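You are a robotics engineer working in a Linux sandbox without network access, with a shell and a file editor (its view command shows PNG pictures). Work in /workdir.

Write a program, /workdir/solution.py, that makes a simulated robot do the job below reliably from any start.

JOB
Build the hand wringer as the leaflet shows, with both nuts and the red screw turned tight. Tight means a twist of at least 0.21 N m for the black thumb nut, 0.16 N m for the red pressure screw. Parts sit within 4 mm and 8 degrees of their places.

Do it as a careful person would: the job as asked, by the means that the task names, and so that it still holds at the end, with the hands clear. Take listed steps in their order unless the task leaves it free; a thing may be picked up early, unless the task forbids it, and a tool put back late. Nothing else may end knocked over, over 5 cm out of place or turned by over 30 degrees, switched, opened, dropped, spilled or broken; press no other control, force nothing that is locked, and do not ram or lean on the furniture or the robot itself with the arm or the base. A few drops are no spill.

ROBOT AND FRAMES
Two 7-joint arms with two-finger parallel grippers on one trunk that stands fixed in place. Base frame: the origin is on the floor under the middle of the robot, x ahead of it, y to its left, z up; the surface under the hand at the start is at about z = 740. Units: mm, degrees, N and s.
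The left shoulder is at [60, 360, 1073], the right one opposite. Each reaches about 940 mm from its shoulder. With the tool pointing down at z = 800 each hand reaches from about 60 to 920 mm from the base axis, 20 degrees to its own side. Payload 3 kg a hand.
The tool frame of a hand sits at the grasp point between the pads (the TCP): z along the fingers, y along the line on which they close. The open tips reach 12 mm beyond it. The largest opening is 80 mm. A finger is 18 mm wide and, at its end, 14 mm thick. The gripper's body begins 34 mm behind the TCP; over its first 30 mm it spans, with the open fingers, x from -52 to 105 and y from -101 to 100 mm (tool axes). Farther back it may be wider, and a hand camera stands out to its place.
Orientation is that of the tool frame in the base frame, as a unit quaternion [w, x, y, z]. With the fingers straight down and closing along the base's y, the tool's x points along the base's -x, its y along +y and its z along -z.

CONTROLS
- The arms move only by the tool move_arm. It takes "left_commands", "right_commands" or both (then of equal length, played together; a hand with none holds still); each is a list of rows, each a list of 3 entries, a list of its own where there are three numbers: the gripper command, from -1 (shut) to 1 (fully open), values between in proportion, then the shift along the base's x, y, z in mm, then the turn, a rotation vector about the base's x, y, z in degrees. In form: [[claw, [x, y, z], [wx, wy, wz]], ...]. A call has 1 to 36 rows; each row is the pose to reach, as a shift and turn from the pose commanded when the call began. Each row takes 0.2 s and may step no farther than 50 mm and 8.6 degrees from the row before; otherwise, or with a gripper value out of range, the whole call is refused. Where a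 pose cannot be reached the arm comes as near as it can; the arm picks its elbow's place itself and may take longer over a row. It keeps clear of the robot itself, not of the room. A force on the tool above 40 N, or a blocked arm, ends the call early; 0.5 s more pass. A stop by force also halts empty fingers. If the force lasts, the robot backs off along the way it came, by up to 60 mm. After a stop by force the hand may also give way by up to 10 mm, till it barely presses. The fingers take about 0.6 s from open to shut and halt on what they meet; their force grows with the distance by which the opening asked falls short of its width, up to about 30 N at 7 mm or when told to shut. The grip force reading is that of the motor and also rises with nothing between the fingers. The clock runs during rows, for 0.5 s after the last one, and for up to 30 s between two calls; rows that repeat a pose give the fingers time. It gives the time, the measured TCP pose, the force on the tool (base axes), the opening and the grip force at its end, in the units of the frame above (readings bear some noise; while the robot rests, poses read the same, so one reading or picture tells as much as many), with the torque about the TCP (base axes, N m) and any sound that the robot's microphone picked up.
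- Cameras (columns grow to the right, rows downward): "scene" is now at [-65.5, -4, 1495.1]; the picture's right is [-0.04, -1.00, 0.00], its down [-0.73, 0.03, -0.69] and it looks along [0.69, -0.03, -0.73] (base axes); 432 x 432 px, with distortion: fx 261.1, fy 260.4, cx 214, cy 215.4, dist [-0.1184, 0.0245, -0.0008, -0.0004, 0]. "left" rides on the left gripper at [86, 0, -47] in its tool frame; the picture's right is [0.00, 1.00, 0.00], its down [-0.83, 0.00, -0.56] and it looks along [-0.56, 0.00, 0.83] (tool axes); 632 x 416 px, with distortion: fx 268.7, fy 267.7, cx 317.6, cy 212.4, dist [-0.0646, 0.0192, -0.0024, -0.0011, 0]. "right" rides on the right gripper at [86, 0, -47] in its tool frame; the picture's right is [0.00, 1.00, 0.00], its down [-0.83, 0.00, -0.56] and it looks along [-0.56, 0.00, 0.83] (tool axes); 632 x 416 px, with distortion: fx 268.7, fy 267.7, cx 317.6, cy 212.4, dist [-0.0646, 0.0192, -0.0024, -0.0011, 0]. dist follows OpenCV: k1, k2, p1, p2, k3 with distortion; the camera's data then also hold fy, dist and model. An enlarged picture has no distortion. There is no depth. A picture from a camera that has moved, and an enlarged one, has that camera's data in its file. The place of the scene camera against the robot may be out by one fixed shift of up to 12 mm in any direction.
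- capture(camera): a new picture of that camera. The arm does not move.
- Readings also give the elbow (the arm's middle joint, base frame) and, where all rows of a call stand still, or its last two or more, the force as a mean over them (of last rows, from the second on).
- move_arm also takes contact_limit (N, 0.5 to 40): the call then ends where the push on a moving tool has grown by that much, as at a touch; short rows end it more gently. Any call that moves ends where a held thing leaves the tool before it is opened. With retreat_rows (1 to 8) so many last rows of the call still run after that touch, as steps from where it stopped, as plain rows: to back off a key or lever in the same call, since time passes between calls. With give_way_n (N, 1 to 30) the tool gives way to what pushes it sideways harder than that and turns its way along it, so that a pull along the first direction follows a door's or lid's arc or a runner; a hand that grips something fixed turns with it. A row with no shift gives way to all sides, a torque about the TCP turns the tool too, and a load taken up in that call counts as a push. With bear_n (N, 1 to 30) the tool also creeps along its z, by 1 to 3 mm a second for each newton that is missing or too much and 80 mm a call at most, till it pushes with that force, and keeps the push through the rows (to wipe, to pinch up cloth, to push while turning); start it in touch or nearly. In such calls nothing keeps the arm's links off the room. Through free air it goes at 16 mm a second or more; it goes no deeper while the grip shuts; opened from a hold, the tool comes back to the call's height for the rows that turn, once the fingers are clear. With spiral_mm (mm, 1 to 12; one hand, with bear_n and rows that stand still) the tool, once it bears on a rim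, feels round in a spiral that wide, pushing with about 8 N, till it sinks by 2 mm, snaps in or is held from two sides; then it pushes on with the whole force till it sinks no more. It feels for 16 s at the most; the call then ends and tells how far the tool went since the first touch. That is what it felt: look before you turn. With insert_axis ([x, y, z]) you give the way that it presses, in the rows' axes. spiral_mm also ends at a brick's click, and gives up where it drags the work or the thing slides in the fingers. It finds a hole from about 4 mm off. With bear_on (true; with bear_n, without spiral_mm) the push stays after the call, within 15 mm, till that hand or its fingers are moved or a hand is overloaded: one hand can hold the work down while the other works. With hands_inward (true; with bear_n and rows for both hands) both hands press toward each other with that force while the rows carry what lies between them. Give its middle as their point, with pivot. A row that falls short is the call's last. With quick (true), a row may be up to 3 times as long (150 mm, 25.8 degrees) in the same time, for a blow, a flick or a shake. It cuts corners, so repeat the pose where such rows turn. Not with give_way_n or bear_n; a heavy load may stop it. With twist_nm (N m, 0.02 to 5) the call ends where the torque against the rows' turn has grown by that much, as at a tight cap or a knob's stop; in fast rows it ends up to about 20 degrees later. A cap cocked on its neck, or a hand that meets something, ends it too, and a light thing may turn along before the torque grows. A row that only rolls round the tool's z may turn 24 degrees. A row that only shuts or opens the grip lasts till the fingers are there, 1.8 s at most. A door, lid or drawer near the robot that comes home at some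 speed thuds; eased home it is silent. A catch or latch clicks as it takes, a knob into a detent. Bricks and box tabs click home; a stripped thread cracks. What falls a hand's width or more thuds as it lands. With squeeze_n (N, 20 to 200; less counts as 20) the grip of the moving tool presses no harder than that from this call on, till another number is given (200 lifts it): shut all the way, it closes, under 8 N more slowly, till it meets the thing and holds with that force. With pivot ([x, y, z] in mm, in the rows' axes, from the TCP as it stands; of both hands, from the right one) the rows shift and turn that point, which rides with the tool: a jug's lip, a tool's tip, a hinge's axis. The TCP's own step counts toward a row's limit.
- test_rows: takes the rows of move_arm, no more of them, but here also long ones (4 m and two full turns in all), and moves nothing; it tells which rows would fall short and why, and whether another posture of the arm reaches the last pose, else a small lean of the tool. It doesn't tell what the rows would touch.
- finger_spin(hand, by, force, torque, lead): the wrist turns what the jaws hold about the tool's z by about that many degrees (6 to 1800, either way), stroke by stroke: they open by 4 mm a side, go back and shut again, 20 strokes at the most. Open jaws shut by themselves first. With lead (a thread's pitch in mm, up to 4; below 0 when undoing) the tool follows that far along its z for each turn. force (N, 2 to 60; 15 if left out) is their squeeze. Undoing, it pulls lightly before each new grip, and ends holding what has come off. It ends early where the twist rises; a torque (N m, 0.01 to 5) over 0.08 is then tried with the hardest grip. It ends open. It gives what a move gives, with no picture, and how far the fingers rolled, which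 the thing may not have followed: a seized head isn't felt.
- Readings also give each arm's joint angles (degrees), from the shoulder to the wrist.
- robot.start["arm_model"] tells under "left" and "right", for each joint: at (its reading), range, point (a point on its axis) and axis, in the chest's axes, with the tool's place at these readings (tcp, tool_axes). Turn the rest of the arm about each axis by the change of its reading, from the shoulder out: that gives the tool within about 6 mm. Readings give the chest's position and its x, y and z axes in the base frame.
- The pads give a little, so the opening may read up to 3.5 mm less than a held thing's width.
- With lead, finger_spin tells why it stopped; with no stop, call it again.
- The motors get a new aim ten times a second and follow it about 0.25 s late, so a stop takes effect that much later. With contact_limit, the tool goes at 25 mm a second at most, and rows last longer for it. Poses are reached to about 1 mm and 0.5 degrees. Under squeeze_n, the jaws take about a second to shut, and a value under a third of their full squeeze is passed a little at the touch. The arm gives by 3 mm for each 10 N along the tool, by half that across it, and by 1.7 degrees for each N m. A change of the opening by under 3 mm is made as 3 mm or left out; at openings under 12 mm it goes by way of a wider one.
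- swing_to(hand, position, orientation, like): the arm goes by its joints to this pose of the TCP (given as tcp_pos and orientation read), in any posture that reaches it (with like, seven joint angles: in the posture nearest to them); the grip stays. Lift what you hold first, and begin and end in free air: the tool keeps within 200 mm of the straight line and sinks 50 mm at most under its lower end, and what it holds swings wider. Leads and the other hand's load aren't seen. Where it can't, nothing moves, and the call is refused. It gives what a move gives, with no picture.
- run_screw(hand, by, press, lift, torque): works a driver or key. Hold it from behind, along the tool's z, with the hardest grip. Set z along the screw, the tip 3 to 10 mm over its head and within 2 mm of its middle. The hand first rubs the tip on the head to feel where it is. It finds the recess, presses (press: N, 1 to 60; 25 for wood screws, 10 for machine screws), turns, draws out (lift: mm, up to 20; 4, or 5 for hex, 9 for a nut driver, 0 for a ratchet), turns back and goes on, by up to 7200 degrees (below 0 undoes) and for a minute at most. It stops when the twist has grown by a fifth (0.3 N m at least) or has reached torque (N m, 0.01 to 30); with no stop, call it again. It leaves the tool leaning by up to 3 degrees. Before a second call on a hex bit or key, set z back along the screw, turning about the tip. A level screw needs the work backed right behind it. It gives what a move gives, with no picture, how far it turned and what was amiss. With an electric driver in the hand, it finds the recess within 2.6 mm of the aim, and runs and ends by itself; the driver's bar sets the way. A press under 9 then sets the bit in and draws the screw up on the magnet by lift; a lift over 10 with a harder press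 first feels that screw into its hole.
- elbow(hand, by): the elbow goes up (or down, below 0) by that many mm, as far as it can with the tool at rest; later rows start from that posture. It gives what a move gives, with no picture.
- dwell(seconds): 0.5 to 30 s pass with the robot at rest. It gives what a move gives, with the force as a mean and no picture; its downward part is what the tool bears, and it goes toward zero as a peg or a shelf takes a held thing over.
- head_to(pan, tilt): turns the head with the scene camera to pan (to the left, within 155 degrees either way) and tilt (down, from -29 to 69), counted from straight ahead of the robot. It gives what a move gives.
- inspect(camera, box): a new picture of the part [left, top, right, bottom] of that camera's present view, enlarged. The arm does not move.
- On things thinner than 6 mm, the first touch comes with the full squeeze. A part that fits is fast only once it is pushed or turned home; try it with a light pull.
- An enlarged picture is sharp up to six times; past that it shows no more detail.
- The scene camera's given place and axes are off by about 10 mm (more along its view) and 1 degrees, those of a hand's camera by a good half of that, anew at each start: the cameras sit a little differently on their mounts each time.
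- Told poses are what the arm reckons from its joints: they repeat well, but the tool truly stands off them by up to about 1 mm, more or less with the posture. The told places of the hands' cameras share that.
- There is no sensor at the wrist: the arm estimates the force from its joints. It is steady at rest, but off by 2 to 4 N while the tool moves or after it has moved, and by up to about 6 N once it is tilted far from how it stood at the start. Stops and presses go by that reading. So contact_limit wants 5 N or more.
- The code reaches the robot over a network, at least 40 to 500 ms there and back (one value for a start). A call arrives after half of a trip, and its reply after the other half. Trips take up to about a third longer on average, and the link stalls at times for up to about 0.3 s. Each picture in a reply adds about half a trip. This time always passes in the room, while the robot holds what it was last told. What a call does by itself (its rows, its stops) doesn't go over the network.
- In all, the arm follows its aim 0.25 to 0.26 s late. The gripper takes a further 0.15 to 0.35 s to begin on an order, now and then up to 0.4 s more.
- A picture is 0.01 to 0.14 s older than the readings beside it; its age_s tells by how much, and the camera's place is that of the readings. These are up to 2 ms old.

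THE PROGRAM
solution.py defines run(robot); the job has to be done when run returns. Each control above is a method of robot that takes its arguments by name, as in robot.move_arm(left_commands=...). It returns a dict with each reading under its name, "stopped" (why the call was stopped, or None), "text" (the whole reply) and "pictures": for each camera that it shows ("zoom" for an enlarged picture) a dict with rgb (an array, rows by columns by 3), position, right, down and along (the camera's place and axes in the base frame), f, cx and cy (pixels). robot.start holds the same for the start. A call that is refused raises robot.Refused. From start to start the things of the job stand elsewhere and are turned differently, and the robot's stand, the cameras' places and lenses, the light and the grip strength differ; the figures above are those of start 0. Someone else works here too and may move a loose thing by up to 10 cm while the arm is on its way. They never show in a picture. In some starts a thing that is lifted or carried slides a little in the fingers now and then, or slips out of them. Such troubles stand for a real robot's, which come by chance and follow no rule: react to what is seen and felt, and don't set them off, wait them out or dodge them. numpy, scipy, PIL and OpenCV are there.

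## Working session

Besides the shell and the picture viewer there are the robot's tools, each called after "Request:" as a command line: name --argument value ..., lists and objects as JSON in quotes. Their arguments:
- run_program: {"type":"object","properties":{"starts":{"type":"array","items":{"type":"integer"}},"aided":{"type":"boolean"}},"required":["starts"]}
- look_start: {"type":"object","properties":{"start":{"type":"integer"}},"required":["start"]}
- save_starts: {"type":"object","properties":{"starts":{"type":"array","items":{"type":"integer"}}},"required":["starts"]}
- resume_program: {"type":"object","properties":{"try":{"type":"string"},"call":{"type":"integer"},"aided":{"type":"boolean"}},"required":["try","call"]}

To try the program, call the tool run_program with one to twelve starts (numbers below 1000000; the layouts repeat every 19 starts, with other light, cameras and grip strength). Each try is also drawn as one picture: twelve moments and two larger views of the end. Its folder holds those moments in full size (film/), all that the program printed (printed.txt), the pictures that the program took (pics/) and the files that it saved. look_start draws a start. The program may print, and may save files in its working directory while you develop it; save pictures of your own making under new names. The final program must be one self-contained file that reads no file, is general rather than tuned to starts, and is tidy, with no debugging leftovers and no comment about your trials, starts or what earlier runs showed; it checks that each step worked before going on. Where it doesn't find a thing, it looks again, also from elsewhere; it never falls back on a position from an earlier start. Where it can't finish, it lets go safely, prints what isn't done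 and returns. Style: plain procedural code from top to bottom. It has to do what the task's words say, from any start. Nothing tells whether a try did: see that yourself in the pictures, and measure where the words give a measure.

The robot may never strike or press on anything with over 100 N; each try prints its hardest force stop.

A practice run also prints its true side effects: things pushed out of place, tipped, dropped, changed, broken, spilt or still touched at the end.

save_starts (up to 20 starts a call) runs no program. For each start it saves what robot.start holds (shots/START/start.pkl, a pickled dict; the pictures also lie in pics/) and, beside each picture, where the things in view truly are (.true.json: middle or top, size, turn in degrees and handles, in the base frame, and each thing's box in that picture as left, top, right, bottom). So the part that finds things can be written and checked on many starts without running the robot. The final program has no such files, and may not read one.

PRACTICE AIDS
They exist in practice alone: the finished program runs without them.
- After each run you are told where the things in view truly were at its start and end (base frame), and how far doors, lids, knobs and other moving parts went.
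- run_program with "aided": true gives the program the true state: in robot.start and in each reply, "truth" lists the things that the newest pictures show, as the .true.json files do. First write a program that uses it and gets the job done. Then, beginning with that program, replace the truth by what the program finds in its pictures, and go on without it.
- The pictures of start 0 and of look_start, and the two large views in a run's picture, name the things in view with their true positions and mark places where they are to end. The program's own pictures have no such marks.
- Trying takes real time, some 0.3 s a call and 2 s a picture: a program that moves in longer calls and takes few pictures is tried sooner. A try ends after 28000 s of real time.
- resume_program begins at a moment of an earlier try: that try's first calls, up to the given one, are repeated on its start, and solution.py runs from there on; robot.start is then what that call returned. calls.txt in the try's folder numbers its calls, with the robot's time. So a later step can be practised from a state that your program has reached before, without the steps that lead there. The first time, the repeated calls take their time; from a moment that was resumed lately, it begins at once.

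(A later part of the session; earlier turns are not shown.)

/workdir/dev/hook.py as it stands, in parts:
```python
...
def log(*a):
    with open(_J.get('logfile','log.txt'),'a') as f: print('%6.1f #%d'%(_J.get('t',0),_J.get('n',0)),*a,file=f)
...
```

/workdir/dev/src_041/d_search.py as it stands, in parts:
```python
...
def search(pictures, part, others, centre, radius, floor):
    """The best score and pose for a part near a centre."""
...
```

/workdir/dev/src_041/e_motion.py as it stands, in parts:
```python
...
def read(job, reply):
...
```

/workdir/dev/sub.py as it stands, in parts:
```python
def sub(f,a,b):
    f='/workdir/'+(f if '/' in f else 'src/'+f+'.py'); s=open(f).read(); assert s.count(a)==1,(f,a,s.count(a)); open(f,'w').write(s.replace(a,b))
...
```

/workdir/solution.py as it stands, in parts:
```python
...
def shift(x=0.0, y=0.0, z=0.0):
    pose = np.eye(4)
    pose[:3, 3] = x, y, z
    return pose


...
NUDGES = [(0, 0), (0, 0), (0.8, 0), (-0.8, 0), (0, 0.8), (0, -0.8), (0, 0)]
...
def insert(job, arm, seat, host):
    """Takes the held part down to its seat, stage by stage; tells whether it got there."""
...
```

```bash
cd /workdir; dev/S 041; dev/F 041_start441 | cut -c1-240 | head -70; for d in runs/041_*; do echo $d; grep -E "crank " $d/log.txt | grep -v "look\|plan\|DONE\|stock" | tail -4 | cut -c1-160; done
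```

```text
436: gu|ro|c-11.6 bo|bo|ro|bl|bl|SLIP TF IF GF LF sp|N SLIP TF N PD sp|be|ba|T3:0.64 nu|T4:0.26 nu|N g PD T2:0.97 sc|g c0.0  t2102
437: gu|ro|c-11.4 bo|bo|ro|bl|bl|sp|sp|be|ba|T4:0.33 nu|T4:0.53 nu|T3:0.65 sc|g c0.6  t2083
438: gu|ro|c1.1 bo|bo|ro|bl|bl|sp|sp|be|ba|T6:0.31 nu|IF PD IF PD IF PD IF PD IF PD IF PD T4:0.44 nu|T2:0.41 sc|g c-1.6  t2814
439: gu|ro|c11.6 bo|bo|ro|bl|bl|sp|sp|be|ba|T4:0.36 nu|T4:0.29 nu|T3:0.34 sc|g c-0.4  t1667
440: gu|SLIP TF IF ro|c-2.0 bo|bo|ro|bl|MF IF PD bl|sp|N PD sp|SLIP TF IF be|ba|PD T4:0.46 nu|T6:0.34 nu|T2:0.49 sc|g c-1.6  t1968
441: gu|SLIP TF IF  t953
442: gu|GF ro|c-11.4 bo|SLIP TF IF bo|ro|bl|bl|sp|sp|be|LF ba|T4:0.57 nu|T4:0.24 nu|N PD TF IF PD T3:0.9 sc|g c0.2  t2099
443: gu|ro|c11.5 bo|bo|ro|bl|bl|N PD sp|sp|be|ba|T4:0.53 nu|T5:0.33 nu|N PD T3:0.25 sc|g c-0.0  t2039
444: gu|ro|c4.7 bo|bo|ro|bl|bl|sp|N PD sp|GF be|ba|N N PD T4:0.38 nu|T4:0.28 nu|N PD T3:0.46 sc|g c1.7  t1855
445: GF GF gu|ro|c1.1 bo|bo|ro|bl|bl|sp|N PD sp|be|ba|T4:0.44 nu|T4:0.59 nu|N PD T3:0.48 sc|g g c-1.2  t1819
446: gu|ro|c-11.9 bo|bo|ro|bl|bl|N PD sp|N PD sp|be|ba|T11:0.21 nu|IF PD T4:0.39 nu|T3:0.24 sc|g c0.8  t2549
447: gu|ro|c0.8 bo|bo|ro|GF N SLIP TF PD bl|bl|sp|sp|be|ba|T4:0.43 nu|T3:0.48 nu|T3:0.28 sc|g c-1.6  t1757
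 6.5 #5 frame [572.28 -26.2 749. 0. 0. -0.16] [0.95 1. 1.13] 2.1
 32.0 #18 survey frame
 59.5 #33 survey frame
 59.5 #33 calibrated [564.98 -49.15 747.48 0.04 0.02 0.01] (array([-0.87, 1.1 , -2.06, -0.36, -0.46, 0.13]), array([0.94, 1. , 1.14])) (array([2.02, -0.04, -4.78, -0.3 , -0.11, -0.48]), array([0.98, 1. , 1.08])) 1.3
 66.8 #38 leaflet True [205.2 -305. -9. 0. 0. -2.]
 66.8 #38 stock 105.0 [('drip gutt', [-184.0, -430.0, -0.0]), ('crank rol', [-150.0, 16.0, 22.0]), ('apron boa', [-95.0, 395.0, 6.0]), ('apron boa', [-95.0, 314.0, 6.0]), ('plain rol', [-90.0, 224.0, 21.0]), ('bearing b', [86.0, 338.0, -0.0
 104.2 #44 scene [21.58 2. 6.3 -0.74 0.05 -0.09] 0.2
 112.2 #49 look drip gutter True [-185. -431.7 -0.4 1.1 0.1 -93.9] 0.56 1.1
 112.2 #49 plan drip gutter right 2.7 w 56 70 pick [-185.3 -432. 23.6 1.1 11.4 -3.8] put [0. 0. 35.2 -9.4 9.4 89.6] 0.2
 126.0 #54 grasp True 55.8 [-184.6 -431.7 -0.4 1. 0.1 -93.3] 0.81
 145.3 #61 measure True [0.3 0. 54.2 0.1 0. -0.1] in [0.3 -0.4 27.8 -9.2 9.2 89.4] 0.89 0.4
 148.0 #64 measure True [-0.2 0.6 29. 0. 0.1 -0.1] in [0. -0.8 27.6 -9.2 9.1 89.5] 0.73 0.3
 149.3 #67 measure True [0. -0.1 27.9 0. 0.1 -0.1] in [-0.1 -0.7 27.9 -9.2 9.1 89.5] 0.8 0.3
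 151.7 #70 measure True [0.6 -0.1 11.1 0.1 0.1 0.2] in [-0.1 -0.5 27.5 -9.2 9.2 89.7] 0.89 0.3
 151.7 #70 insert True 55.4
 164.4 #78 look drip gutter True [-0.2 0.8 10.7 -0.1 1.1 0.1] 0.89 1.6
 164.4 #78 DONE drip gutter [0.9 1.1]
 173.2 #84 look crank roller True [-149.8 15.2 21.5 0. 77.8 -0.] 0.83 1.3
 173.2 #84 plan crank roller left 3.1 w 42 56 pick [-150.1 15.2 24.5 4.9 -4.9 -89.9] put [-0.2 0. 80.8 3.1 -3.1 -90.] 0.3
 190.5 #91 grasp True 41.6 [-149.2 16.3 21.5 0. 77.8 -0.] 0.82
 196.1 #93 move_arm left [438.4, -36.3, 1011.9] F [-0.3, 0.4, -0.1] o 0.0 r10 held thing left the tool
 196.1 #93 TRAVEL FAILED left [564.8 -49.21 993.27 125.26 125.29 4.4] [438.4 -36.3 1011.9 124.35 124.35 6.69]
 196.1 #93 insert False 0.0
 228.8 #111 stock 29.8 [('crank rol', None), ('apron boa', [-95.0, 397.0, 6.0]), ('apron boa', [-95.0, 315.0, 5.0]), ('plain rol', [-90.0, 226.0, 20.0]), ('bearing b', [85.0, 339.0, -0.0]), ('bearing b', [85.0, 401.0, 0.0]), ('red sprin', [
 274.4 #118 survey frame
 293.4 #128 survey frame
 293.4 #128 aslant 0.08278772391371919 [-256. 1.8 92.1 1.1 -0. 0.] 32.8
 293.4 #128 on frame False
 568.7 #228 on table False
 607.0 #247 stock 24.1 [('crank rol', None), ('apron boa', [-95.0, 397.0, 6.0]), ('apron boa', [-95.0, 315.0, 6.0]), ('plain rol', [-90.0, 226.0, 20.0]), ('bearing b', [86.0, 339.0, 0.0]), ('bearing b', [85.0, 402.0, 0.0]), ('red sprin', [8
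 648.9 #255 survey frame
 665.8 #264 survey frame
 665.8 #264 aslant 0.17716912032908738 [-309.7 224. 4.8 -0. -1.5 179.4] 33.7
 665.8 #264 on frame False
 941.7 #366 on table False
 953.3 #371 end cpu 421.656418085
runs/041_start436
 253.9 #134   crank -11.6 frame [564.71  49.85  -0.02]
2063.8 #946 find crank True [  0.1  -1.3  78.   -0.2 -11.5   0. ] 3.3
2092.5 #959 find crank True [ 0.1 -1.2 78.  -0.1  0.   0.1] 2.8
2092.5 #959   crank 0.0 frame [564.48  49.45  -0.04]
runs/041_start437
 309.7 #149   crank -11.4 frame [516.42   0.33  -0.02]
2043.0 #849 find crank True [ -0.2  -0.3  77.8  -0.1 -11.2  -0. ] 2.6
2070.8 #860 find crank True [-0.2 -0.5 78.1 -0.2  0.6  0. ] 2.8
2070.8 #860   crank 0.6 frame [516.93   0.48   0.05]
runs/041_start438
 279.4 #150   crank 1.1 frame [514.94   0.59  -0.03]
2773.7 #1618 find crank True [ 0.2  0.4 77.7 -0.  12.2  0.1] 2.7
2804.2 #1631 find crank True [-1.   0.4 77.9 -0.  -1.6 -0.1] 2.7
2804.2 #1631   crank -1.6 frame [515.76   0.41   0.04]
runs/041_start439
 308.8 #162   crank 11.6 frame [515.04 -49.33  -0.  ]
1631.0 #803 find crank True [-0.1 -1.5 78.1 -0.1 12.1 -0. ] 3.1
1655.9 #814 find crank True [-0.6 -1.8 78.2 -0.3 -0.4 -0. ] 3.0
1655.9 #814   crank -0.4 frame [515.04 -49.33  -0.  ]
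runs/041_start440
 353.4 #175   crank -2.0 frame [615.37   0.23   0.01]
1931.9 #918 find crank True [ -0.5  -1.4  77.9  -0.2 -11.2  -0.1] 2.8
1957.7 #930 find crank True [-0.5 -1.3 78.  -0.2 -1.6 -0.1] 2.7
1957.7 #930   crank -1.6 frame [615.37   0.23   0.01]
runs/041_start441
runs/041_start442
 290.4 #154   crank -11.4 frame [515.53  -0.13   0.04]
2061.3 #920 find crank True [ -0.1  -0.4  78.   -0.2 -11.5  -0. ] 2.9
2089.2 #933 find crank True [-0.  -0.7 77.9 -0.   0.2  0. ] 2.4
2089.2 #933   crank 0.2 frame [515.53  -0.13   0.04]
runs/041_start443
 326.6 #150   crank 11.5 frame [614.69  -0.16  -0.01]
1992.3 #848 find crank True [-0.3 -1.4 78.1 -0.2 11.3 -0.1] 2.8
2027.0 #862 find crank True [-0.7 -1.8 78.1 -0.2 -0.  -0. ] 2.7
2027.0 #862   crank -0.0 frame [614.69  -0.16  -0.01]
runs/041_start444
 312.5 #157   crank 4.7 frame [564.8   50.43   0.  ]
1810.3 #794 find crank True [ 0.6  1.2 78.  -0.3 11.6  0.1] 3.1
1843.6 #808 find crank True [-0.1  1.  78.1 -0.3  1.7  0.1] 2.9
1843.6 #808   crank 1.7 frame [564.8   50.43   0.  ]
runs/041_start445
1754.4 #808 find crank True [ -0.2  -1.   78.1  -0.3 -11.3  -0.1] 2.8
1781.1 #819 find crank True [-0.1 -1.3 78.  -0.3 -7.3 -0.1] 3.0
1809.5 #831 find crank True [ 0.2 -1.2 78.  -0.3 -1.2 -0. ] 2.7
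1809.5 #831   crank -1.2 frame [514.72 100.14   0.06]
runs/041_start446
 278.7 #133   crank -11.9 frame [565.12  50.32  -0.01]
2509.2 #1144 find crank True [ -0.4  -1.4  78.   -0.3 -10.6  -0.1] 2.9
2539.4 #1157 find crank True [-0.6 -1.6 78.1 -0.3  0.8 -0. ] 2.6
2539.4 #1157   crank 0.8 frame [566.09  50.68   0.07]
runs/041_start447
 260.9 #137   crank 0.8 frame [565.23 -49.7   -0.06]
1721.0 #817 find crank True [ -0.8  -1.3  77.9  -0.3 -11.4  -0.2] 2.6
1746.8 #829 find crank True [-0.7 -1.7 78.2 -0.3 -1.6 -0. ] 2.6
1746.8 #829   crank -1.6 frame [565.35 -49.27  -0.02]
```

View /workdir/runs/041_start441/film.png

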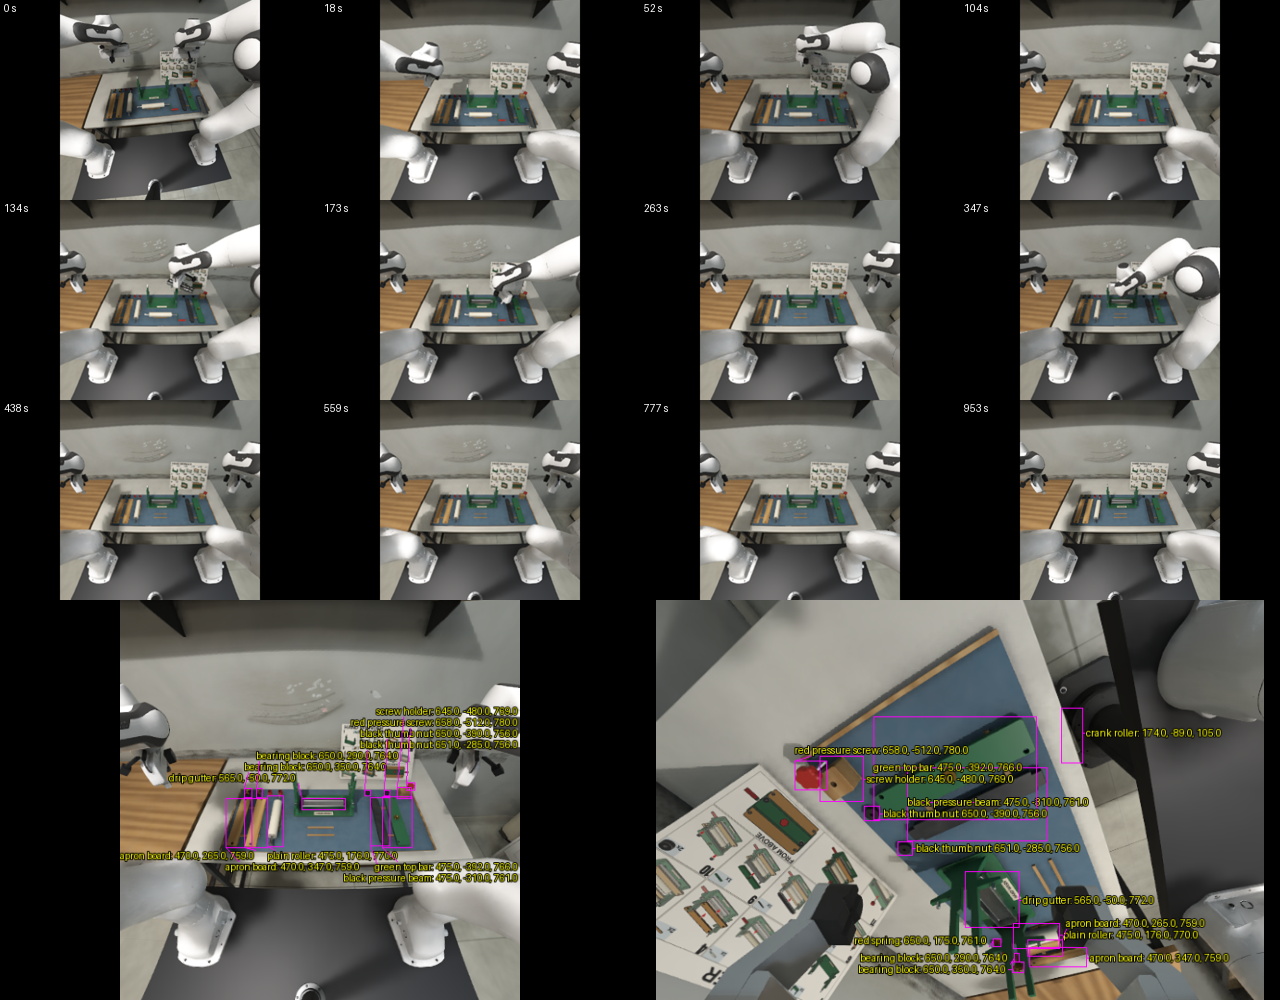

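```bash
cd /workdir; dev/F 041_start438 | cut -c1-200 | awk '/DONE thumb nut/{f++} f==1' | head -90
```

```text
1431.1 #783 DONE thumb nut [0.8 0.]
1445.7 #792 survey frame
1464.7 #801 look thumb nut True [84.1 -279.1 -0.5 0. -0. 4.5] 0.75 2.2
1464.7 #801 plan thumb nut right 2.2 w 27.5 41.5 pick [84.9 -279.4 13.9 2.2 9.8 -25.5] put [-23.1 -127.4 231.9 13.1 3.5 -149.5] 2.4
1481.9 #806 grasp True 27.0 [84.2 -279.2 -0.5 0. -0.1 4.5] 0.71
1495.1 #812 measure True [-21.8 -127.8 255.2 -1.6 -1.1 -149.5] in [1.3 -0.2 16. -0.1 11.4 -0.] 0.8 0.3
1497.8 #815 measure True [-23.8 -126.9 227.2 -0. -0.2 -149.6] in [0.3 0.1 15.8 -0.1 11.3 -0.] 0.73 0.2
1499.2 #818 measure True [-22.9 -127.2 227.1 -0.1 -0.2 -149.6] in [0. 0.3 15.7 -0.1 11.4 -0.] 0.68 0.2
1500.5 #821 measure True [-22.1 -127. 227. 0.1 0.5 -149.6] in [-0.3 0.4 16.3 -0.2 11.3 0.] 0.62 0.2
1502.5 #822 move_arm right [494.3, -126.6, 986.0] F [-0.5, 0.3, 0.3] o 27.0 r4 touch
1503.6 #825 measure True [-22.2 -127.2 227.4 -0.1 -0.2 -149.6] in [-0.3 0.4 16. -0.2 11.4 -0.] 0.74 0.2
1505.6 #826 move_arm right [494.4, -126.5, 985.7] F [0.1, -0.2, 0.4] o 27.0 r4 touch
1506.6 #829 measure True [-22.4 -127.2 226.7 -0.1 -0.1 -149.6] in [-0.2 0.2 15.9 -0.2 11.4 -0.] 0.76 0.2
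1507.9 #832 measure True [-21.5 -127.2 227.6 0. 0.5 -149.6] in [-0.4 0.3 15.8 -0.2 11.4 -0.1] 0.75 0.2
1509.9 #833 move_arm right [495.3, -126.9, 985.7] F [-1.6, -0.8, -0.6] o 27.0 r4 touch
1510.9 #836 measure True [-21.5 -127.2 227.4 -0. 0.1 -149.6] in [-0.4 0.3 15.9 -0.2 11.3 -0.1] 0.84 0.2
1512.3 #839 measure True [-23. -126.4 227.1 -0. 0.1 -149.6] in [-0.5 0.1 15.9 -0.2 11.3 -0.1] 0.84 0.2
1513.6 #842 measure True [-22.9 -127.6 226.9 -0. 0.1 -149.6] in [-0.5 0.2 16.1 -0.2 11.3 -0.1] 0.82 0.2
1516.4 #844 move_arm right [493.0, -126.3, 984.4] F [-0.7, -0.8, 1.0] o 27.0 r4 touch
1516.4 #846 measure True [-23.4 -126.9 220.4 0.2 -0.5 -149.6] in [-0.4 0.2 15.7 -0.1 11.3 -0.] 0.76 0.2
1517.9 #849 measure True [-23.8 -127.4 227.3 0.3 -0.5 -149.6] in [-1.2 0.2 16. -0.2 11.3 -0.] 0.74 0.2
1519.2 #852 measure True [-22. -125.6 226.6 -0.2 0.1 -149.6] in [-0.8 0.6 15.9 -0.2 11.4 -0.1] 0.8 0.2
1520.6 #855 measure True [-22. -125.8 226.9 -0.2 0.1 -149.6] in [-0.9 0.6 15.8 -0.2 11.3 -0.1] 0.77 0.2
1522.7 #856 move_arm right [494.5, -126.0, 985.7] F [-0.2, 0.1, -0.7] o 27.0 r4 touch
1523.7 #859 measure True [-22.5 -126.6 226.3 0.5 -0.1 -149.6] in [-1. 0.2 16. -0.3 11.4 -0.] 0.71 0.2
1525.1 #862 measure True [-22.5 -127.7 227.5 -0.2 0.1 -149.6] in [-0.9 0.3 15.7 -0.2 11.4 -0.1] 0.77 0.2
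1527.2 #863 move_arm right [495.0, -127.4, 985.4] F [0.1, -0.4, 0.1] o 27.0 r4 touch
1528.2 #866 measure True [-22.2 -128.5 227. -0.2 0.1 -149.6] in [-0.9 0.2 15.9 -0.2 11.4 -0.1] 0.73 0.2
1529.5 #869 measure True [-22.2 -126.8 226.7 -0.1 0.1 -149.6] in [-1.1 0.3 15.9 -0.2 11.4 -0.1] 0.7 0.2
1531.5 #870 move_arm right [494.4, -126.1, 985.0] F [-0.8, -0.8, 0.2] o 27.0 r4 touch
1532.5 #871 insert False 27.0
1545.8 #877 measure True [-113.1 -298.6 46.1 -0.1 -2.7 -0.1] in [2.7 -0.4 14.1 -0.2 13.9 -0.2] 0.79 0.3
1552.4 #881 measure True [-110.6 -295.7 48.7 17. -17.2 88.5] in [1.5 -0.4 14.2 -0.4 13.8 0.2] 0.77 0.2
1556.8 #882 move_arm right [405.7, -300.8, 764.6] F [-0.8, -0.6, 0.8] o 27.0 r14 touch
1560.0 #884 put down
1576.7 #894 survey frame
1592.5 #901 look thumb nut True [-110.7 -296.1 -0.2 -0. -0. 89.] 0.69 2.2
1592.5 #901 plan thumb nut right 2.0 w 27.5 41.5 pick [-109.8 -295.9 14.2 -1.2 9.9 13.9] put [-23.1 -127.4 231.9 13.1 3.5 -149.5] 3.4
1612.5 #907 grasp True 26.7 [-110.9 -296.2 -0.2 -0. -0. 88.8] 0.6
1624.3 #912 measure True [-21.5 -126.8 254.7 -1.7 -1. -150.4] in [1.5 0. 15.7 -0.2 11.6 -0.] 0.81 0.3
1626.9 #915 measure True [-23.6 -127.3 227.7 -0.2 -0. -150.4] in [0.1 0. 15.8 -0.1 11.6 0.1] 0.77 0.2
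1628.2 #918 measure True [-22.7 -127.2 226.7 -0.2 -0. -150.4] in [0.2 0.5 15.9 -0.1 11.6 -0.] 0.73 0.2
1630.2 #919 move_arm right [493.0, -127.0, 984.9] F [0.5, -0.9, -0.2] o 26.7 r4 touch
1631.2 #922 measure True [-22.6 -127.4 226.9 0.4 -0.2 -150.4] in [-0.5 0.3 16.3 -0.3 11.7 0.1] 0.74 0.2
1633.2 #923 move_arm right [493.5, -126.8, 985.0] F [-0.9, -0.1, -1.1] o 26.7 r4 touch
1634.2 #926 measure True [-23. -127.3 227.9 -0.3 -0. -150.4] in [-0.5 0.3 15.7 -0.1 11.7 0.1] 0.75 0.2
1635.5 #929 measure True [-21. -127.2 226.7 0.5 0.4 -150.4] in [-0.4 0.4 15.7 -0.1 11.6 -0.] 0.73 0.2
1636.8 #932 measure True [-22.2 -127.1 226.7 -0.4 -0. -150.4] in [-0.6 0.6 15.8 -0.2 11.6 0.] 0.76 0.2
1639.7 #934 move_arm right [495.8, -127.0, 985.6] F [0.3, 0.6, 0.3] o 26.7 r4 touch
1640.7 #937 measure True [-21.5 -126.9 227.4 -0.5 -0.1 -150.3] in [-0.7 0.7 15.4 -0.2 11.8 -0.] 0.75 0.2
1642.0 #940 measure True [-23.4 -127.3 226.1 0.2 -0.3 -150.3] in [-1. 0.2 16. -0.2 11.8 0.1] 0.76 0.2
1644.0 #941 move_arm right [493.4, -126.9, 984.7] F [0.3, -0.5, 1.0] o 26.7 r4 touch
1645.0 #944 measure True [-23.6 -127.5 227.5 0.4 0.4 -150.3] in [-0.9 0.4 16.1 -0.2 11.7 0.] 0.72 0.2
1646.3 #947 measure True [-21.9 -125.5 227.3 -0.5 -0.1 -150.3] in [-0.2 0.6 15.8 -0.2 11.8 0.1] 0.76 0.2
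1647.6 #950 measure True [-22. -126.2 226.6 0.2 -0.3 -150.3] in [-0.9 0.3 15.7 -0.1 11.7 0.1] 0.72 0.2
1649.7 #951 move_arm right [494.9, -126.1, 985.6] F [-1.4, -2.0, 0.6] o 26.7 r4 touch
1650.6 #954 measure True [-22.2 -126.5 227.1 0.3 0.4 -150.3] in [-0.6 0.4 16. -0.2 11.7 0.1] 0.7 0.2
1652.0 #957 measure True [-22.2 -127.7 226.7 -0.6 -0.2 -150.3] in [-0.5 0.3 16. -0.2 11.7 -0.] 0.78 0.2
1654.0 #958 move_arm right [494.8, -127.1, 985.4] F [0.2, -1.1, 1.2] o 26.7 r4 touch
1655.0 #961 measure True [-22.2 -127.6 227.5 0.2 -0.3 -150.3] in [-0.7 0.1 15.7 -0.1 11.7 0.1] 0.73 0.2
1656.3 #964 measure True [-22.4 -127.6 227.2 0.3 0.4 -150.4] in [-0.8 0.2 15.7 -0.2 11.7 -0.] 0.74 0.2
1657.6 #967 measure True [-22.5 -126.4 226.2 -0.6 -0.1 -150.3] in [-0.7 0.7 15.7 -0.2 11.8 0.] 0.74 0.2
1660.4 #969 move_arm right [494.7, -126.1, 985.4] F [-0.4, 0.6, 0.2] o 26.7 r4 touch
1661.4 #970 insert False 26.7
1675.0 #976 measure True [-112. -299.5 43.3 0.1 -0. -0.4] in [1.2 -0.1 15.9 -0.2 11.9 0.1] 0.74 0.2
1682.3 #979 put down
1699.4 #989 survey frame
1715.3 #996 look thumb nut True [-109.8 -299.6 -0.2 0. -0.1 3.6] 0.7 2.1
1715.3 #996 plan thumb nut right 2.0 w 27.5 41.5 pick [-109. -299.4 14.2 -1.6 9.8 18.6] put [-23.1 -127.4 231.9 13.1 3.5 -149.5] 3.4
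1734.8 #1002 grasp True 27.0 [-110. -299.6 -0.2 0. -0.1 3.4] 0.6
1746.3 #1007 measure True [-22.6 -127.1 255.3 -1.5 -0.4 -149.8] in [1.4 -0.3 15.8 -0.3 11.2 -0.2] 0.82 0.9
1749.6 #1010 measure True [-23.3 -127.6 226.9 -0.1 -0.2 -149.8] in [-0.3 0. 15.7 -0.2 11.2 -0.2] 0.77 0.2
1750.9 #1013 measure True [-22.3 -126.5 226.7 -0.1 -0.2 -149.8] in [0.1 0.3 16. -0.2 11.2 -0.2] 0.74 0.2
1752.2 #1016 measure True [-22.1 -126.9 227.5 0.7 0.4 -149.8] in [-0.2 0.2 15.9 -0.2 11.2 -0.2] 0.71 0.2
1754.2 #1017 move_arm right [494.4, -127.0, 985.9] F [-1.0, -0.2, 1.7] o 27.0 r4 touch
1755.2 #1020 measure True [-22.8 -127.6 226.8 -0.1 -0.1 -149.8] in [-0.4 -0. 15.5 -0.3 11.2 -0.1] 0.81 0.2
1756.5 #1023 measure True [-22.9 -127.4 226.7 -0.1 -0.2 -149.8] in [-0.4 -0. 15.6 -0.3 11.2 -0.1] 0.81 0.2
1757.8 #1026 measure True [-21.7 -126.4 227.5 -0.1 -0.2 -149.8] in [-0.2 0.2 15.9 -0.3 11.2 -0.2] 0.81 0.2
1760.6 #1028 move_arm right [493.8, -126.8, 985.2] F [-0.7, -0.2, -0.3] o 27.0 r4 touch
1761.6 #1031 measure True [-23. -127.2 227. -0. 0. -149.8] in [-0.4 0.1 15.9 -0.3 11.2 -0.2] 0.86 0.2
1762.9 #1034 measure True [-21.5 -127. 227. -0. 0. -149.8] in [-0.3 0.3 15.6 -0.3 11.2 -0.2] 0.83 0.2
1764.9 #1035 move_arm right [495.5, -126.5, 985.8] F [-0.6, -1.1, 1.4] o 27.0 r4 touch
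1765.9 #1038 measure True [-21.4 -126.7 226.4 -0. 0.1 -149.8] in [-0.4 0.4 15.9 -0.2 11.2 -0.2] 0.78 0.2
1767.2 #1041 measure True [-22.6 -127. 227.3 0. 0. -149.8] in [-0.3 0.2 15.8 -0.3 11.2 -0.2] 0.75 0.2
1768.5 #1044 measure True [-23.2 -127. 227.4 0. 0. -149.8] in [-0.3 0.1 15.8 -0.3 11.2 -0.2] 0.75 0.2
1770.5 #1045 move_arm right [493.7, -126.6, 984.9] F [0.6, -1.3, 0.6] o 27.0 r4 touch
1771.5 #1048 measure True [-23.6 -127.1 227.3 -0. 0. -149.8] in [-0.6 0.2 15.6 -0.3 11.2 -0.2] 0.76 0.2
1772.8 #1051 measure True [-22.5 -126.1 226.9 -0. 0. -149.8] in [-0.6 0.2 15.8 -0.3 11.2 -0.2] 0.77 0.2
1774.8 #1052 move_arm right [494.7, -125.4, 985.7] F [0.0, -1.1, 0.3] o 27.0 r4 touch
1775.8 #1055 measure True [-22.6 -126. 227. -0. -0. -149.8] in [-0.9 0.3 15.9 -0.3 11.2 -0.2] 0.79 0.2
```

```bash
cd /workdir; dev/F 041_start446 | cut -c1-200 | awk '/DONE top bar/{f++} f==1' | head -100
```

```text
1246.7 #625 DONE top bar [0.7 0.2]
1261.1 #634 survey frame
1280.3 #641 look thumb nut True [92.1 -207. 0.3 -0.1 0.1 0.5] 0.75 1.3
1280.3 #641 plan thumb nut right 5.7 w 27.5 41.5 pick [96. -208. 16.7 3.7 30. -14.2] put [18.8 129. 233.9 -39. 10.4 145.6] 2.4
1307.5 #648 grasp True 26.5 [91.3 -206.8 0.3 -0.1 0.1 0.2] 0.61
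1320.3 #653 measure True [22.4 127.1 256.1 -1.6 1.3 149.8] in [3.5 0.3 17.2 -0.4 28.8 -0.1] 0.78 0.2
1323.7 #656 measure True [21.5 127.2 226.6 0.1 0.3 149.8] in [2.8 -0.1 18. -0.4 28.9 -0.1] 0.83 0.2
1325.8 #659 measure True [22.2 127.3 228.1 0.3 -0.3 149.8] in [1.9 0.1 17.4 -0.3 28.8 -0.2] 0.81 0.2
1328.7 #660 move_arm right [585.7, 179.5, 985.6] F [1.0, -0.2, -0.5] o 26.5 r4 touch
1329.9 #663 measure True [22.2 127.4 227. -0.6 0.2 149.8] in [2.2 -0.1 17.4 -0.3 28.8 -0.1] 0.84 0.2
1333.1 #664 move_arm right [585.1, 179.1, 982.3] F [1.1, 1.8, 0.6] o 26.5 r4 touch
1333.1 #666 measure True [21. 127.8 217.5 -0. 0.1 149.9] in [1.9 0.1 17.3 -0.5 28.8 -0.2] 0.8 0.2
1333.1 #666 insert True 26.5
1358.5 #678 survey frame
1368.5 #682 look thumb nut True [22. 127.2 217.1 0.1 0.2 158.2] 0.77 1.5
1381.7 #686 grasp True 26.8 [22.6 127.9 217.1 0.1 0.2 157.9] 0.67
1424.8 #687 finger_spin left [586.3, 177.2, 979.6] F [-0.3, 0.1, -1.0] o 41.8 720.0 
1447.1 #701 borne 0.0 -0.02 46.0 979.8
1490.3 #702 finger_spin left [586.7, 177.2, 977.2] F [-0.9, 0.2, -1.5] o 41.5 720.0 
1512.5 #716 borne 0.07 0.06 46.0 978.1
1562.4 #717 finger_spin left [587.0, 177.1, 976.0] F [0.0, 0.1, 1.2] o 41.5 655.0 the twist at the wrist rose to the torque asked for
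1577.4 #726 borne 0.36 -0.02 46.6 977.0
1593.2 #738 borne 0.07 -0.05 46.5 976.9
1605.8 #739 finger_spin left [587.4, 177.7, 977.0] F [-0.5, 0.0, 0.9] o 42.5 2.0 the twist at the wrist rose to the torque asked for
1623.1 #752 borne 0.06 -0.07 45.9 976.7
1636.2 #753 finger_spin left [587.4, 177.7, 976.5] F [-0.9, 0.2, -0.3] o 42.5 2.0 the twist at the wrist rose to the torque asked for
1648.2 #762 borne 0.29 -0.06 46.0 977.2
1663.8 #774 borne 0.17 -0.11 45.5 977.1
1674.0 #782 borne 0.27 -0.01 45.6 976.8
1680.1 #787 borne 0.13 -0.03 45.3 977.2
1693.0 #788 finger_spin left [587.1, 177.7, 976.7] F [-0.7, 0.7, 0.4] o 42.5 2.0 the twist at the wrist rose to the torque asked for
1706.4 #798 borne 0.37 -0.07 45.1 976.5
1716.7 #806 borne 0.21 -0.06 44.9 977.1
1720.5 #808 tighten True
1740.7 #819 survey frame
1751.7 #823 look thumb nut True [21.9 127.1 211.2 0.1 0.2 155.] 0.67 2.5
1751.7 #823 DONE thumb nut [0.4 0.1]
1768.1 #832 survey frame
1788.8 #841 look thumb nut True [83.1 -340.9 0.5 -0. 0.2 87.4] 0.72 2.4
1788.8 #841 plan thumb nut right 0.9 w 27.5 41.5 pick [83.1 -340.9 15. -0.2 0. -62.6] put [-22.3 -127. 232. 0. -0. 105.] 2.6
1804.0 #846 grasp True 27.2 [82.7 -340.4 0.5 -0. 0.2 87.2] 0.63
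1815.2 #851 measure True [-21. -124.7 255.5 0.1 -1. 105.1] in [-2. 1.6 15.9 0.2 0.6 -0.2] 0.89 0.3
1818.7 #854 measure True [-24.1 -127.2 226.6 -0.2 0.2 105.4] in [-1.4 0.1 15.8 0.3 0.4 -0.1] 0.93 0.2
1820.8 #857 measure True [-22.1 -127. 226.2 0.4 -0.2 105.2] in [-1.7 -0.2 16.6 0.2 1.1 0.1] 0.92 0.4
1823.8 #858 move_arm right [544.4, -78.5, 984.4] F [1.9, 1.3, -0.1] o 27.2 r4 touch
1825.1 #861 measure True [-22.3 -126.7 227. 0.5 -0.2 105.2] in [-1.9 -0.2 16.6 0.2 1.1 0.1] 0.91 0.2
1828.2 #862 move_arm right [544.3, -78.5, 984.4] F [0.1, -1.2, -1.2] o 27.2 r4 touch
1829.4 #865 measure True [-22.7 -126.6 226.8 0.4 -0.3 105.2] in [-2.3 -0.1 16.4 0.2 1.2 0.1] 0.93 0.2
1831.7 #868 measure True [-21.3 -127.5 227.2 0.1 0.2 105.2] in [-2. -0.3 16. 0.1 1.1 0.1] 0.94 0.2
1834.0 #871 measure True [-21.4 -126.4 227.2 -0.4 -0.2 105.2] in [-3. 0.2 16. 0.2 1.1 0.1] 0.94 0.2
1837.7 #873 move_arm right [544.9, -79.1, 984.6] F [1.8, 1.8, 0.3] o 27.2 r4 touch
1838.9 #876 measure True [-21.5 -127.2 226.8 0.1 0.2 105.2] in [-2.1 0.2 16.1 0.1 1.1 0.1] 0.86 0.2
1841.1 #879 measure True [-23.6 -127.4 226.9 0.1 0.2 105.2] in [-2.2 -0.1 16. 0.1 1.2 0.1] 0.93 0.2
1843.3 #882 measure True [-23. -126.4 227.5 -0.4 -0.1 105.2] in [-2.2 0. 16.5 0.1 1.1 0.1] 0.95 0.2
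1847.3 #884 move_arm right [543.9, -78.9, 983.8] F [1.4, 0.4, 0.0] o 27.2 r4 touch
1847.3 #886 measure True [-22.9 -127. 220.5 -0.2 -0.4 105.2] in [-2.3 -0.3 16.2 0.2 1.1 0.2] 0.9 0.2
1849.7 #889 measure True [-23.1 -126.8 226.6 -0.1 -0.4 105.2] in [-2.8 -0.1 16. 0.2 1.1 0.1] 0.93 0.2
1851.9 #892 measure True [-21.8 -126. 227.6 -0.1 0.4 105.3] in [-2.2 -0.1 16.2 0.2 1.2 0.2] 0.93 0.2
1854.1 #895 measure True [-22.3 -126.8 226.6 0.3 -0.1 105.2] in [-2.2 -0.2 16.3 0.2 1. 0.1] 0.94 0.2
1858.2 #897 move_arm right [544.5, -77.5, 984.4] F [1.2, -1.7, -0.4] o 27.2 r4 touch
1859.4 #900 measure True [-21.8 -125.5 227.2 -0.1 0.4 105.3] in [-2.3 0. 16.3 0.2 1. 0.] 0.91 0.2
1861.7 #903 measure True [-23.4 -127.9 226.9 0.3 -0.1 105.2] in [-2.6 -0.2 16.1 0.1 1.1 0.] 0.91 0.2
1863.8 #906 measure True [-21.8 -127.7 227. -0.2 -0.4 105.3] in [-2.6 0.1 16.1 0.2 1.1 0.2] 0.91 0.2
1867.8 #908 move_arm right [544.1, -80.2, 984.5] F [0.6, 2.5, -1.1] o 27.2 r4 touch
1869.0 #911 measure True [-22.8 -128.3 227. -0. 0.1 105.2] in [-2.7 -0.1 16.2 0.1 1. 0.] 0.91 0.2
1871.3 #914 measure True [-22. -126.6 227.1 -0. 0.1 105.3] in [-2.5 -0.1 16.1 0.1 1.1 0.2] 0.9 0.2
1874.3 #915 move_arm right [544.5, -78.9, 984.4] F [0.3, 2.3, -1.2] o 27.2 r4 touch
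1875.5 #916 insert False 27.2
1882.7 #920 measure True [-109.9 -280. 45.2 -0. 0.1 59.9] in [-2.6 -0.2 16.1 0. 1. 0.1] 0.74 0.2
1888.1 #921 move_arm right [455.3, -232.0, 761.9] F [1.4, -0.6, 1.5] o 27.2 r14 touch
1891.8 #923 put down
1910.8 #933 survey frame
1927.8 #940 look thumb nut True [-111.2 -281.9 0.9 -0. 0.1 61.6] 0.65 1.8
1927.8 #940 plan thumb nut right 0.6 w 27.5 41.5 pick [-111.1 -281.8 15.4 -0. 0.1 61.6] put [-22.3 -127. 232. 0. -0. 105.] 3.5
1947.1 #946 grasp True 27.2 [-111.3 -282.2 0.9 -0. 0.1 61.8] 0.63
1954.6 #950 measure True [-21.1 -124.6 255.8 0.2 -0.4 104.9] in [-1.6 1.2 15.5 0.3 0.8 -0.1] 0.85 0.3
1958.0 #953 measure True [-23.7 -127.3 226.5 0.2 -0.4 104.8] in [-1.5 0.2 15.7 0.3 0.7 0.1] 0.91 0.2
1960.2 #956 measure True [-22.4 -127.6 227.4 -0.2 0.1 104.8] in [-1.4 0.1 15.8 0.4 0.7 -0.] 0.9 0.2
1962.3 #959 measure True [-21.6 -126.3 226.6 -0.2 0.1 104.8] in [-1.5 -0. 15.8 0.4 0.7 -0.] 0.9 0.2
1966.3 #961 move_arm right [543.7, -78.3, 983.3] F [1.8, 0.5, 0.5] o 27.2 r4 touch
1967.5 #964 measure True [-22.8 -126.8 226.8 0.2 -0.4 104.8] in [-2. 0.1 15.5 0.3 0.7 0.1] 0.94 0.2
1969.7 #967 measure True [-21.6 -127. 227.4 -0.2 0.1 104.8] in [-1.6 0.3 15.4 0.3 0.8 0.1] 0.91 0.2
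1971.8 #970 measure True [-21.6 -127. 227.4 -0.2 0.1 104.8] in [-1.6 0.3 15.5 0.3 0.8 0.1] 0.89 0.2
1976.2 #972 move_arm right [542.8, -78.8, 979.6] F [1.3, 0.1, -0.5] o 27.2 r4 touch
1976.2 #974 measure True [-23.4 -127. 217.2 -0. -0.3 104.8] in [-1.9 0.2 15.3 0.4 0.7 0.] 0.86 0.2
1976.2 #974 insert True 27.2
2000.0 #986 survey frame
2013.5 #992 look thumb nut True [-23.4 -127.8 217.9 -0. 0.2 100.] 0.8 1.7
2026.4 #996 grasp True 27.0 [-23.1 -128. 217.9 -0. 0.2 99.9] 0.82
2068.4 #997 finger_spin left [541.2, -78.5, 979.7] F [-1.5, 1.0, -0.2] o 42.0 720.0 
2090.7 #1011 borne -0.01 0.07 55.2 980.0
2132.9 #1012 finger_spin left [541.5, -78.4, 978.3] F [-0.3, 0.8, -0.6] o 42.0 720.0 
2155.0 #1026 borne -0.02 0.07 55.1 979.3
2203.7 #1027 finger_spin left [541.6, -78.7, 977.1] F [-1.1, 0.1, -1.7] o 42.5 655.0 the twist at the wrist rose to the torque asked for
2220.1 #1037 borne 0.3 -0.03 55.2 976.2
2233.1 #1047 borne 0.39 -0.05 55.2 977.5
2236.8 #1049 tighten True
2246.8 #1055 look thumb nut True [-23.4 -127.7 212. -0. 0.2 98.8] 0.69 2.5
2246.8 #1055 DONE thumb nut [1.3 0.1]
2264.2 #1065 survey frame
```

```bash
cd /workdir; grep -n "22.3\|127" src/*.py | cut -c1-170; sed -n '/^def drive/,/^def set_fingers/p' src/e_motion.py; cat > dev/u1.py <<'E'
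import glob,re,numpy as np
np.set_printoptions(precision=2,suppress=True,linewidth=200)
rows=[];fin=[];cnt=[]
for f in sorted(glob.glob('/workdir/runs/0[34]*/log.txt')):
    cur=None;last=None;n=0
    L=open(f).read().split('\n')
    for i,l in enumerate(L):
        m=re.search(r'#\d+ plan (\w+ \w+) (left|right)',l)
        if m: cur=m.group(1);arm=m.group(2);last=None
        if cur!='thumb nut': continue
        m=re.search(r'measure True \[([^\]]*)\]',l)
        if m:
            v=np.array(m.group(1).split(),float)
            if 224<v[2]<231 and abs(abs(v[1])-127)<4: last=v
            if 'insert True' in L[i+1] : fin.append((np.sign(v[1]),arm=='left',*v[:3]))
        if 'move_arm' in l and last is not None and 'stopped' in l:
            ok='insert True' in L[i+2] or 'insert True' in L[i+1]
            n+=1
            rows.append((np.sign(last[1]),arm=='left',last[0],last[1],ok));last=None
            if ok: cnt.append(n);n=0
rows=np.array(rows);fin=np.array(fin)
print(np.bincount(cnt))
for s in(1,-1):
  for a in(0,1):
    r=rows[(rows[:,0]==s)&(rows[:,1]==a)];F=fin[(fin[:,0]==s)&(fin[:,1]==a)]
    if len(r): print(s,a,len(r),r[:,4].mean(),'ok',r[r[:,4]==1,2:4].mean(0),r[r[:,4]==1,2:4].std(0),'fail',r[r[:,4]==0,2:4].mean(0),r[r[:,4]==0,2:4].std(0),'final',len(F),F[:,2:].mean(0),F[:,2:].std(0))
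E
python3 dev/u1.py; dev/F 041_start438 | cut -c1-200 | awk '/DONE thumb nut/{f++} f==1' | grep -B6 -A14 "insert True"
```

```text
src/b_models.py:14:                   prism(circle(2.85, 22.3 * end, 127 * end), (195.2, 222), STEEL, 0.8)]
src/b_models.py:20:            solids.append(prism(circle(3.7, 62 * side, 127 * end), (84.6, 98.6), STEEL, 1.2))
src/b_models.py:47:    holes = [prism(circle(5.3, 0, y), (0.5, 8.7), HOLE) for y in (127, -127)]
src/b_models.py:66:    holes = [prism(circle(4.3, 22.3 * end, 127 * end), (-0.1, 16.1), HOLE) for end in (1, -1)]
src/f_parts.py:64:        kind('bearing block', block_shape(), [shift(0, -127 * end, 126) for end in ends], [104, 74],
src/f_parts.py:72:        kind('red spring', spring_shape(), [shift(0, -127 * end, 145.8) for end in ends], [58],
src/f_parts.py:82:        kind('thumb nut', nut_shape(), [shift(22.3 * end, 127 * end, 211) for end in ends], [16],
def drive(job, arm, poses, **options):
    """Takes the tool through the poses; tells whether it got through without a stop."""
    for first in range(0, len(poses), 20):
        some = poses[first:first + 20]
        rows = [[float(arm.opening) / 40 - 1, (pose[:3, 3] - arm.tool[:3, 3]).tolist(),
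                 turn_vector(pose @ inverse(arm.tool)).tolist()] for pose in some]
        try:
            reply = order(job, 'move_arm', **{arm.name + '_commands': rows}, **options)
        except job.robot.Refused:
            return False
        short = inverse(some[-1]) @ arm.tool
        if reply['stopped'] or norm(short[:3, 3]) > 8 or norm(turn_vector(short)) > 4:
            return False
    return True


def slide(job, arm, goal, step, **options):
    return drive(job, arm, between(arm, arm.tool, goal, step), **options)


def feel(job, arm, goal, step=3, via=()):
    """Moves slowly and stops at a touch; tells whether it got there."""
    poses = [arm.tool, *via]
    return drive(job, arm, poses[1:] + between(arm, poses[-1], goal, step), contact_limit=TOUCH)


def set_fingers(job, arm, opening):
[ 0 56  6  2  4  0  1  0  1  1  0  1  0  0  1  0  0  0  0  0  0  0  0  0  0  0  0  0  0  0  0  0  0  0  0  0  0  0  0  0  0  0  0  0  0  0  1]
1 0 47 0.7659574468085106 ok [ 22.39 127.05] [0.44 0.34] fail [ 22.28 127.24] [0.32 0.41] final 45 [ 22.34 127.53 217.48] [1.   0.63 0.37]
-1 0 146 0.2602739726027397 ok [ -22.36 -127.06] [0.57 0.37] fail [ -22.27 -126.95] [0.6  0.52] final 47 [ -22.64 -127.53  217.56] [0.87 0.77 0.81]
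2262.2 #1433 move_arm right [493.6, -127.1, 985.4] F [-1.2, 0.4, 1.2] o 27.0 r4 touch
2263.0 #1436 measure True [-21.5 -126.8 227.5 -0.4 0. -150.1] in [1.4 0.1 15. 0.6 12.3 0.1] 0.6 0.2
2264.3 #1439 measure True [-23. -127.6 227.1 0.3 -0.2 -150.1] in [1.4 0.3 14.7 0.7 12.3 0.] 0.66 0.2
2265.5 #1442 measure True [-23. -126.5 227.1 -1.1 1.2 -150.] in [1.4 -0.3 14.7 1.6 12.5 0.2] 0.63 0.3
2268.6 #1444 move_arm right [491.7, -127.4, 980.7] F [-1.9, -1.4, 1.5] o 27.0 r4 touch
2268.6 #1446 measure True [-22.7 -126.5 218. 0. 0.4 -150.1] in [2.4 0.1 14.3 1.6 12.6 0.2] 0.68 0.2
2268.6 #1446 insert True 27.0
2291.5 #1459 survey frame
2303.1 #1465 look thumb nut True [-23.7 -127.8 218. 0.2 -0. -153.4] 0.81 1.6
2313.7 #1469 grasp True 26.7 [-23.5 -127.4 218. 0.2 -0. -153.] 0.73
2356.3 #1470 finger_spin left [492.8, -128.1, 982.9] F [2.4, 1.0, -0.1] o 41.5 720.0 
2375.3 #1484 borne -0.0 0.17 49.3 982.6
2418.8 #1485 finger_spin left [493.0, -127.9, 981.0] F [2.1, 0.8, -0.2] o 41.5 720.0 
2437.8 #1499 borne 0.0 0.05 49.3 980.1
2488.8 #1500 finger_spin left [492.5, -128.0, 978.7] F [1.8, 1.4, 0.6] o 41.5 673.0 the twist at the wrist rose to the torque asked for
2503.6 #1512 borne 0.49 0.09 50.2 978.2
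2508.6 #1517 borne 0.44 0.19 48.6 976.9
2511.9 #1519 tighten True
2527.6 #1529 survey frame
2539.1 #1535 look thumb nut True [-23.7 -127.9 212. 0.2 -0. -153.3] 0.77 1.6
```

```bash
cd /workdir; python3 - <<'E'
import sys; sys.path.insert(0,'dev')
from sub import sub
sub('f_parts',"shift(22.3 * end, 127 * end, 211)","shift(22.5 * end, 127.5 * end, 211)")
sub('j_handle',"(0, 0.8), (0, -0.8), (0, 0)]\n","(0, 0.8), (0, -0.8), (0, 0)]\nSPIRAL = [0.65 * np.sqrt(k) * np.array([np.cos(2.4 * k), np.sin(2.4 * k)]) for k in range(14)]\n")
sub('j_handle',"stage, nudges = 0, list(NUDGES)","stage, nudges = 0, list(SPIRAL if part.pitch else NUDGES)")
E
python3 dev/mk.py clean; diff -r dev/src_041 src; awk 'length>120' solution.py; sed -n '/^def seated/,/^def rest_on_seat/p;/^def misfit/,/^$/p' src/*.py; sed -n '/^def rest_on_seat/,/^$/p' src/*.py; sed -n 78,92p src/f_parts.py; head -30 solution.py
```

```text
1894 lines
diff -r dev/src_041/f_parts.py src/f_parts.py
82c82
<         kind('thumb nut', nut_shape(), [shift(22.3 * end, 127 * end, 211) for end in ends], [16],
---
>         kind('thumb nut', nut_shape(), [shift(22.5 * end, 127.5 * end, 211) for end in ends], [16],
diff -r dev/src_041/j_handle.py src/j_handle.py
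6a7
> SPIRAL = [0.65 * np.sqrt(k) * np.array([np.cos(2.4 * k), np.sin(2.4 * k)]) for k in range(14)]
151c152
<     stage, nudges = 0, list(NUDGES)
---
>     stage, nudges = 0, list(SPIRAL if part.pitch else NUDGES)
def misfit(part, goal):
    """How far a part is from a goal, in mm and in degrees."""
    goal, centre = nearest(part, goal), part.shape.solids[0].corners.mean(0)
    return norm(apply(part.pose, centre) - apply(goal, centre)), norm(turn_vector(inverse(goal) @ part.pose))

def seated(part, goal, slack=0.0):
    """Whether a part is seen in its place. It cannot have sunk into its seat, so a low reading is excused."""
    off, turned = min(misfit(part, goal), misfit(part, shift(z=-1.5) @ goal))
    return off < 3.3 + slack and turned < 6.5 + slack and not part.overturned


def rest_on_seat(job, part):
def rest_on_seat(job, part):
    """Corrects the height of a seated part, which is known better than it can be seen."""
    part.pose = shift(z=nearest(part, job.frame.pose @ part.seat)[2, 3] - part.pose[2, 3]) @ part.pose

        kind('pressure beam', beam_shape(), [shift(z=168.3)], [60, 31],
             grips(across(13), 42, slight, (-2, 1)) + by_edge(21, 13)),
        kind('top bar', bar_shape(), [shift(z=195.2)], [32],
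             grips(across(16), 59, slight, (-4, -1)) + by_edge(29, 16), leans=[turn(180 * Y)]),
        kind('thumb nut', nut_shape(), [shift(22.5 * end, 127.5 * end, 211) for end in ends], [16],
             grips([shift(z=9.5) @ DOWN], 27.5, steep, (5, 8), 0, rakes)
             + grips([shift(z=12.5) @ DOWN], 27.5, steep, (5, 8), 1.5, rakes)
             + grips([shift(z=z) @ DOWN for z in (5, 2.5)], 27.5, (135, 145, 155, -135, -145, -155), (5, 8), 3, rakes)
             + grips([shift(z=7.5) @ END_TO_END], 14.8, [0], (5, 8), 15, rakes[:1]),
             **small, leans=[turn(180 * Y)], drop=6.5, pitch=1, torque=0.21, aim=0.31),
        kind('pressure screw', screw_shape(), [shift(z=182.5)], [41],
             grips([shift(z=55) @ DOWN], 39, range(-135, 136, 15), (3, 7), 0, rakes[:1])
             + grips([shift(z=49) @ DOWN], 39, (75, 90, 105, -75, -90, -105), (3, 7), 2, rakes[:1])
             + grips([shift(0, y, 55) @ END_TO_END for y in (0, 6, -6, 11, -11)], 16, [0], (18,), 2, rakes),
             **dict(small, rests=[turn(72 * Y)]), leans=[turn(a * Y) for a in (0, 90, 135, 180)],
"""Builds the hand wringer with two arms.

Every thing is modelled as a few convex solids and located by fitting its outline to pictures.
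Each part is looked at, picked up, measured again over the frame, eased into its place and checked.
Units are mm and degrees; a pose is a 4 x 4 matrix.
"""
from contextlib import suppress
from itertools import cycle, permutations, product
from types import SimpleNamespace as Record

import cv2
import numpy as np
from scipy import linalg, ndimage
from scipy.spatial import ConvexHull
from scipy.spatial.transform import Rotation

# ---------------------------------------------------------------- poses

X, Y, Z = np.eye(3)
inverse = np.linalg.inv
norm = np.linalg.norm


def shift(x=0.0, y=0.0, z=0.0):
    pose = np.eye(4)
    pose[:3, 3] = x, y, z
    return pose


def turn(vector):
```

```bash
cd /workdir; cp solution.py dev/solution_042.py; cp -r src dev/src_042
```

```text
(no output)
```

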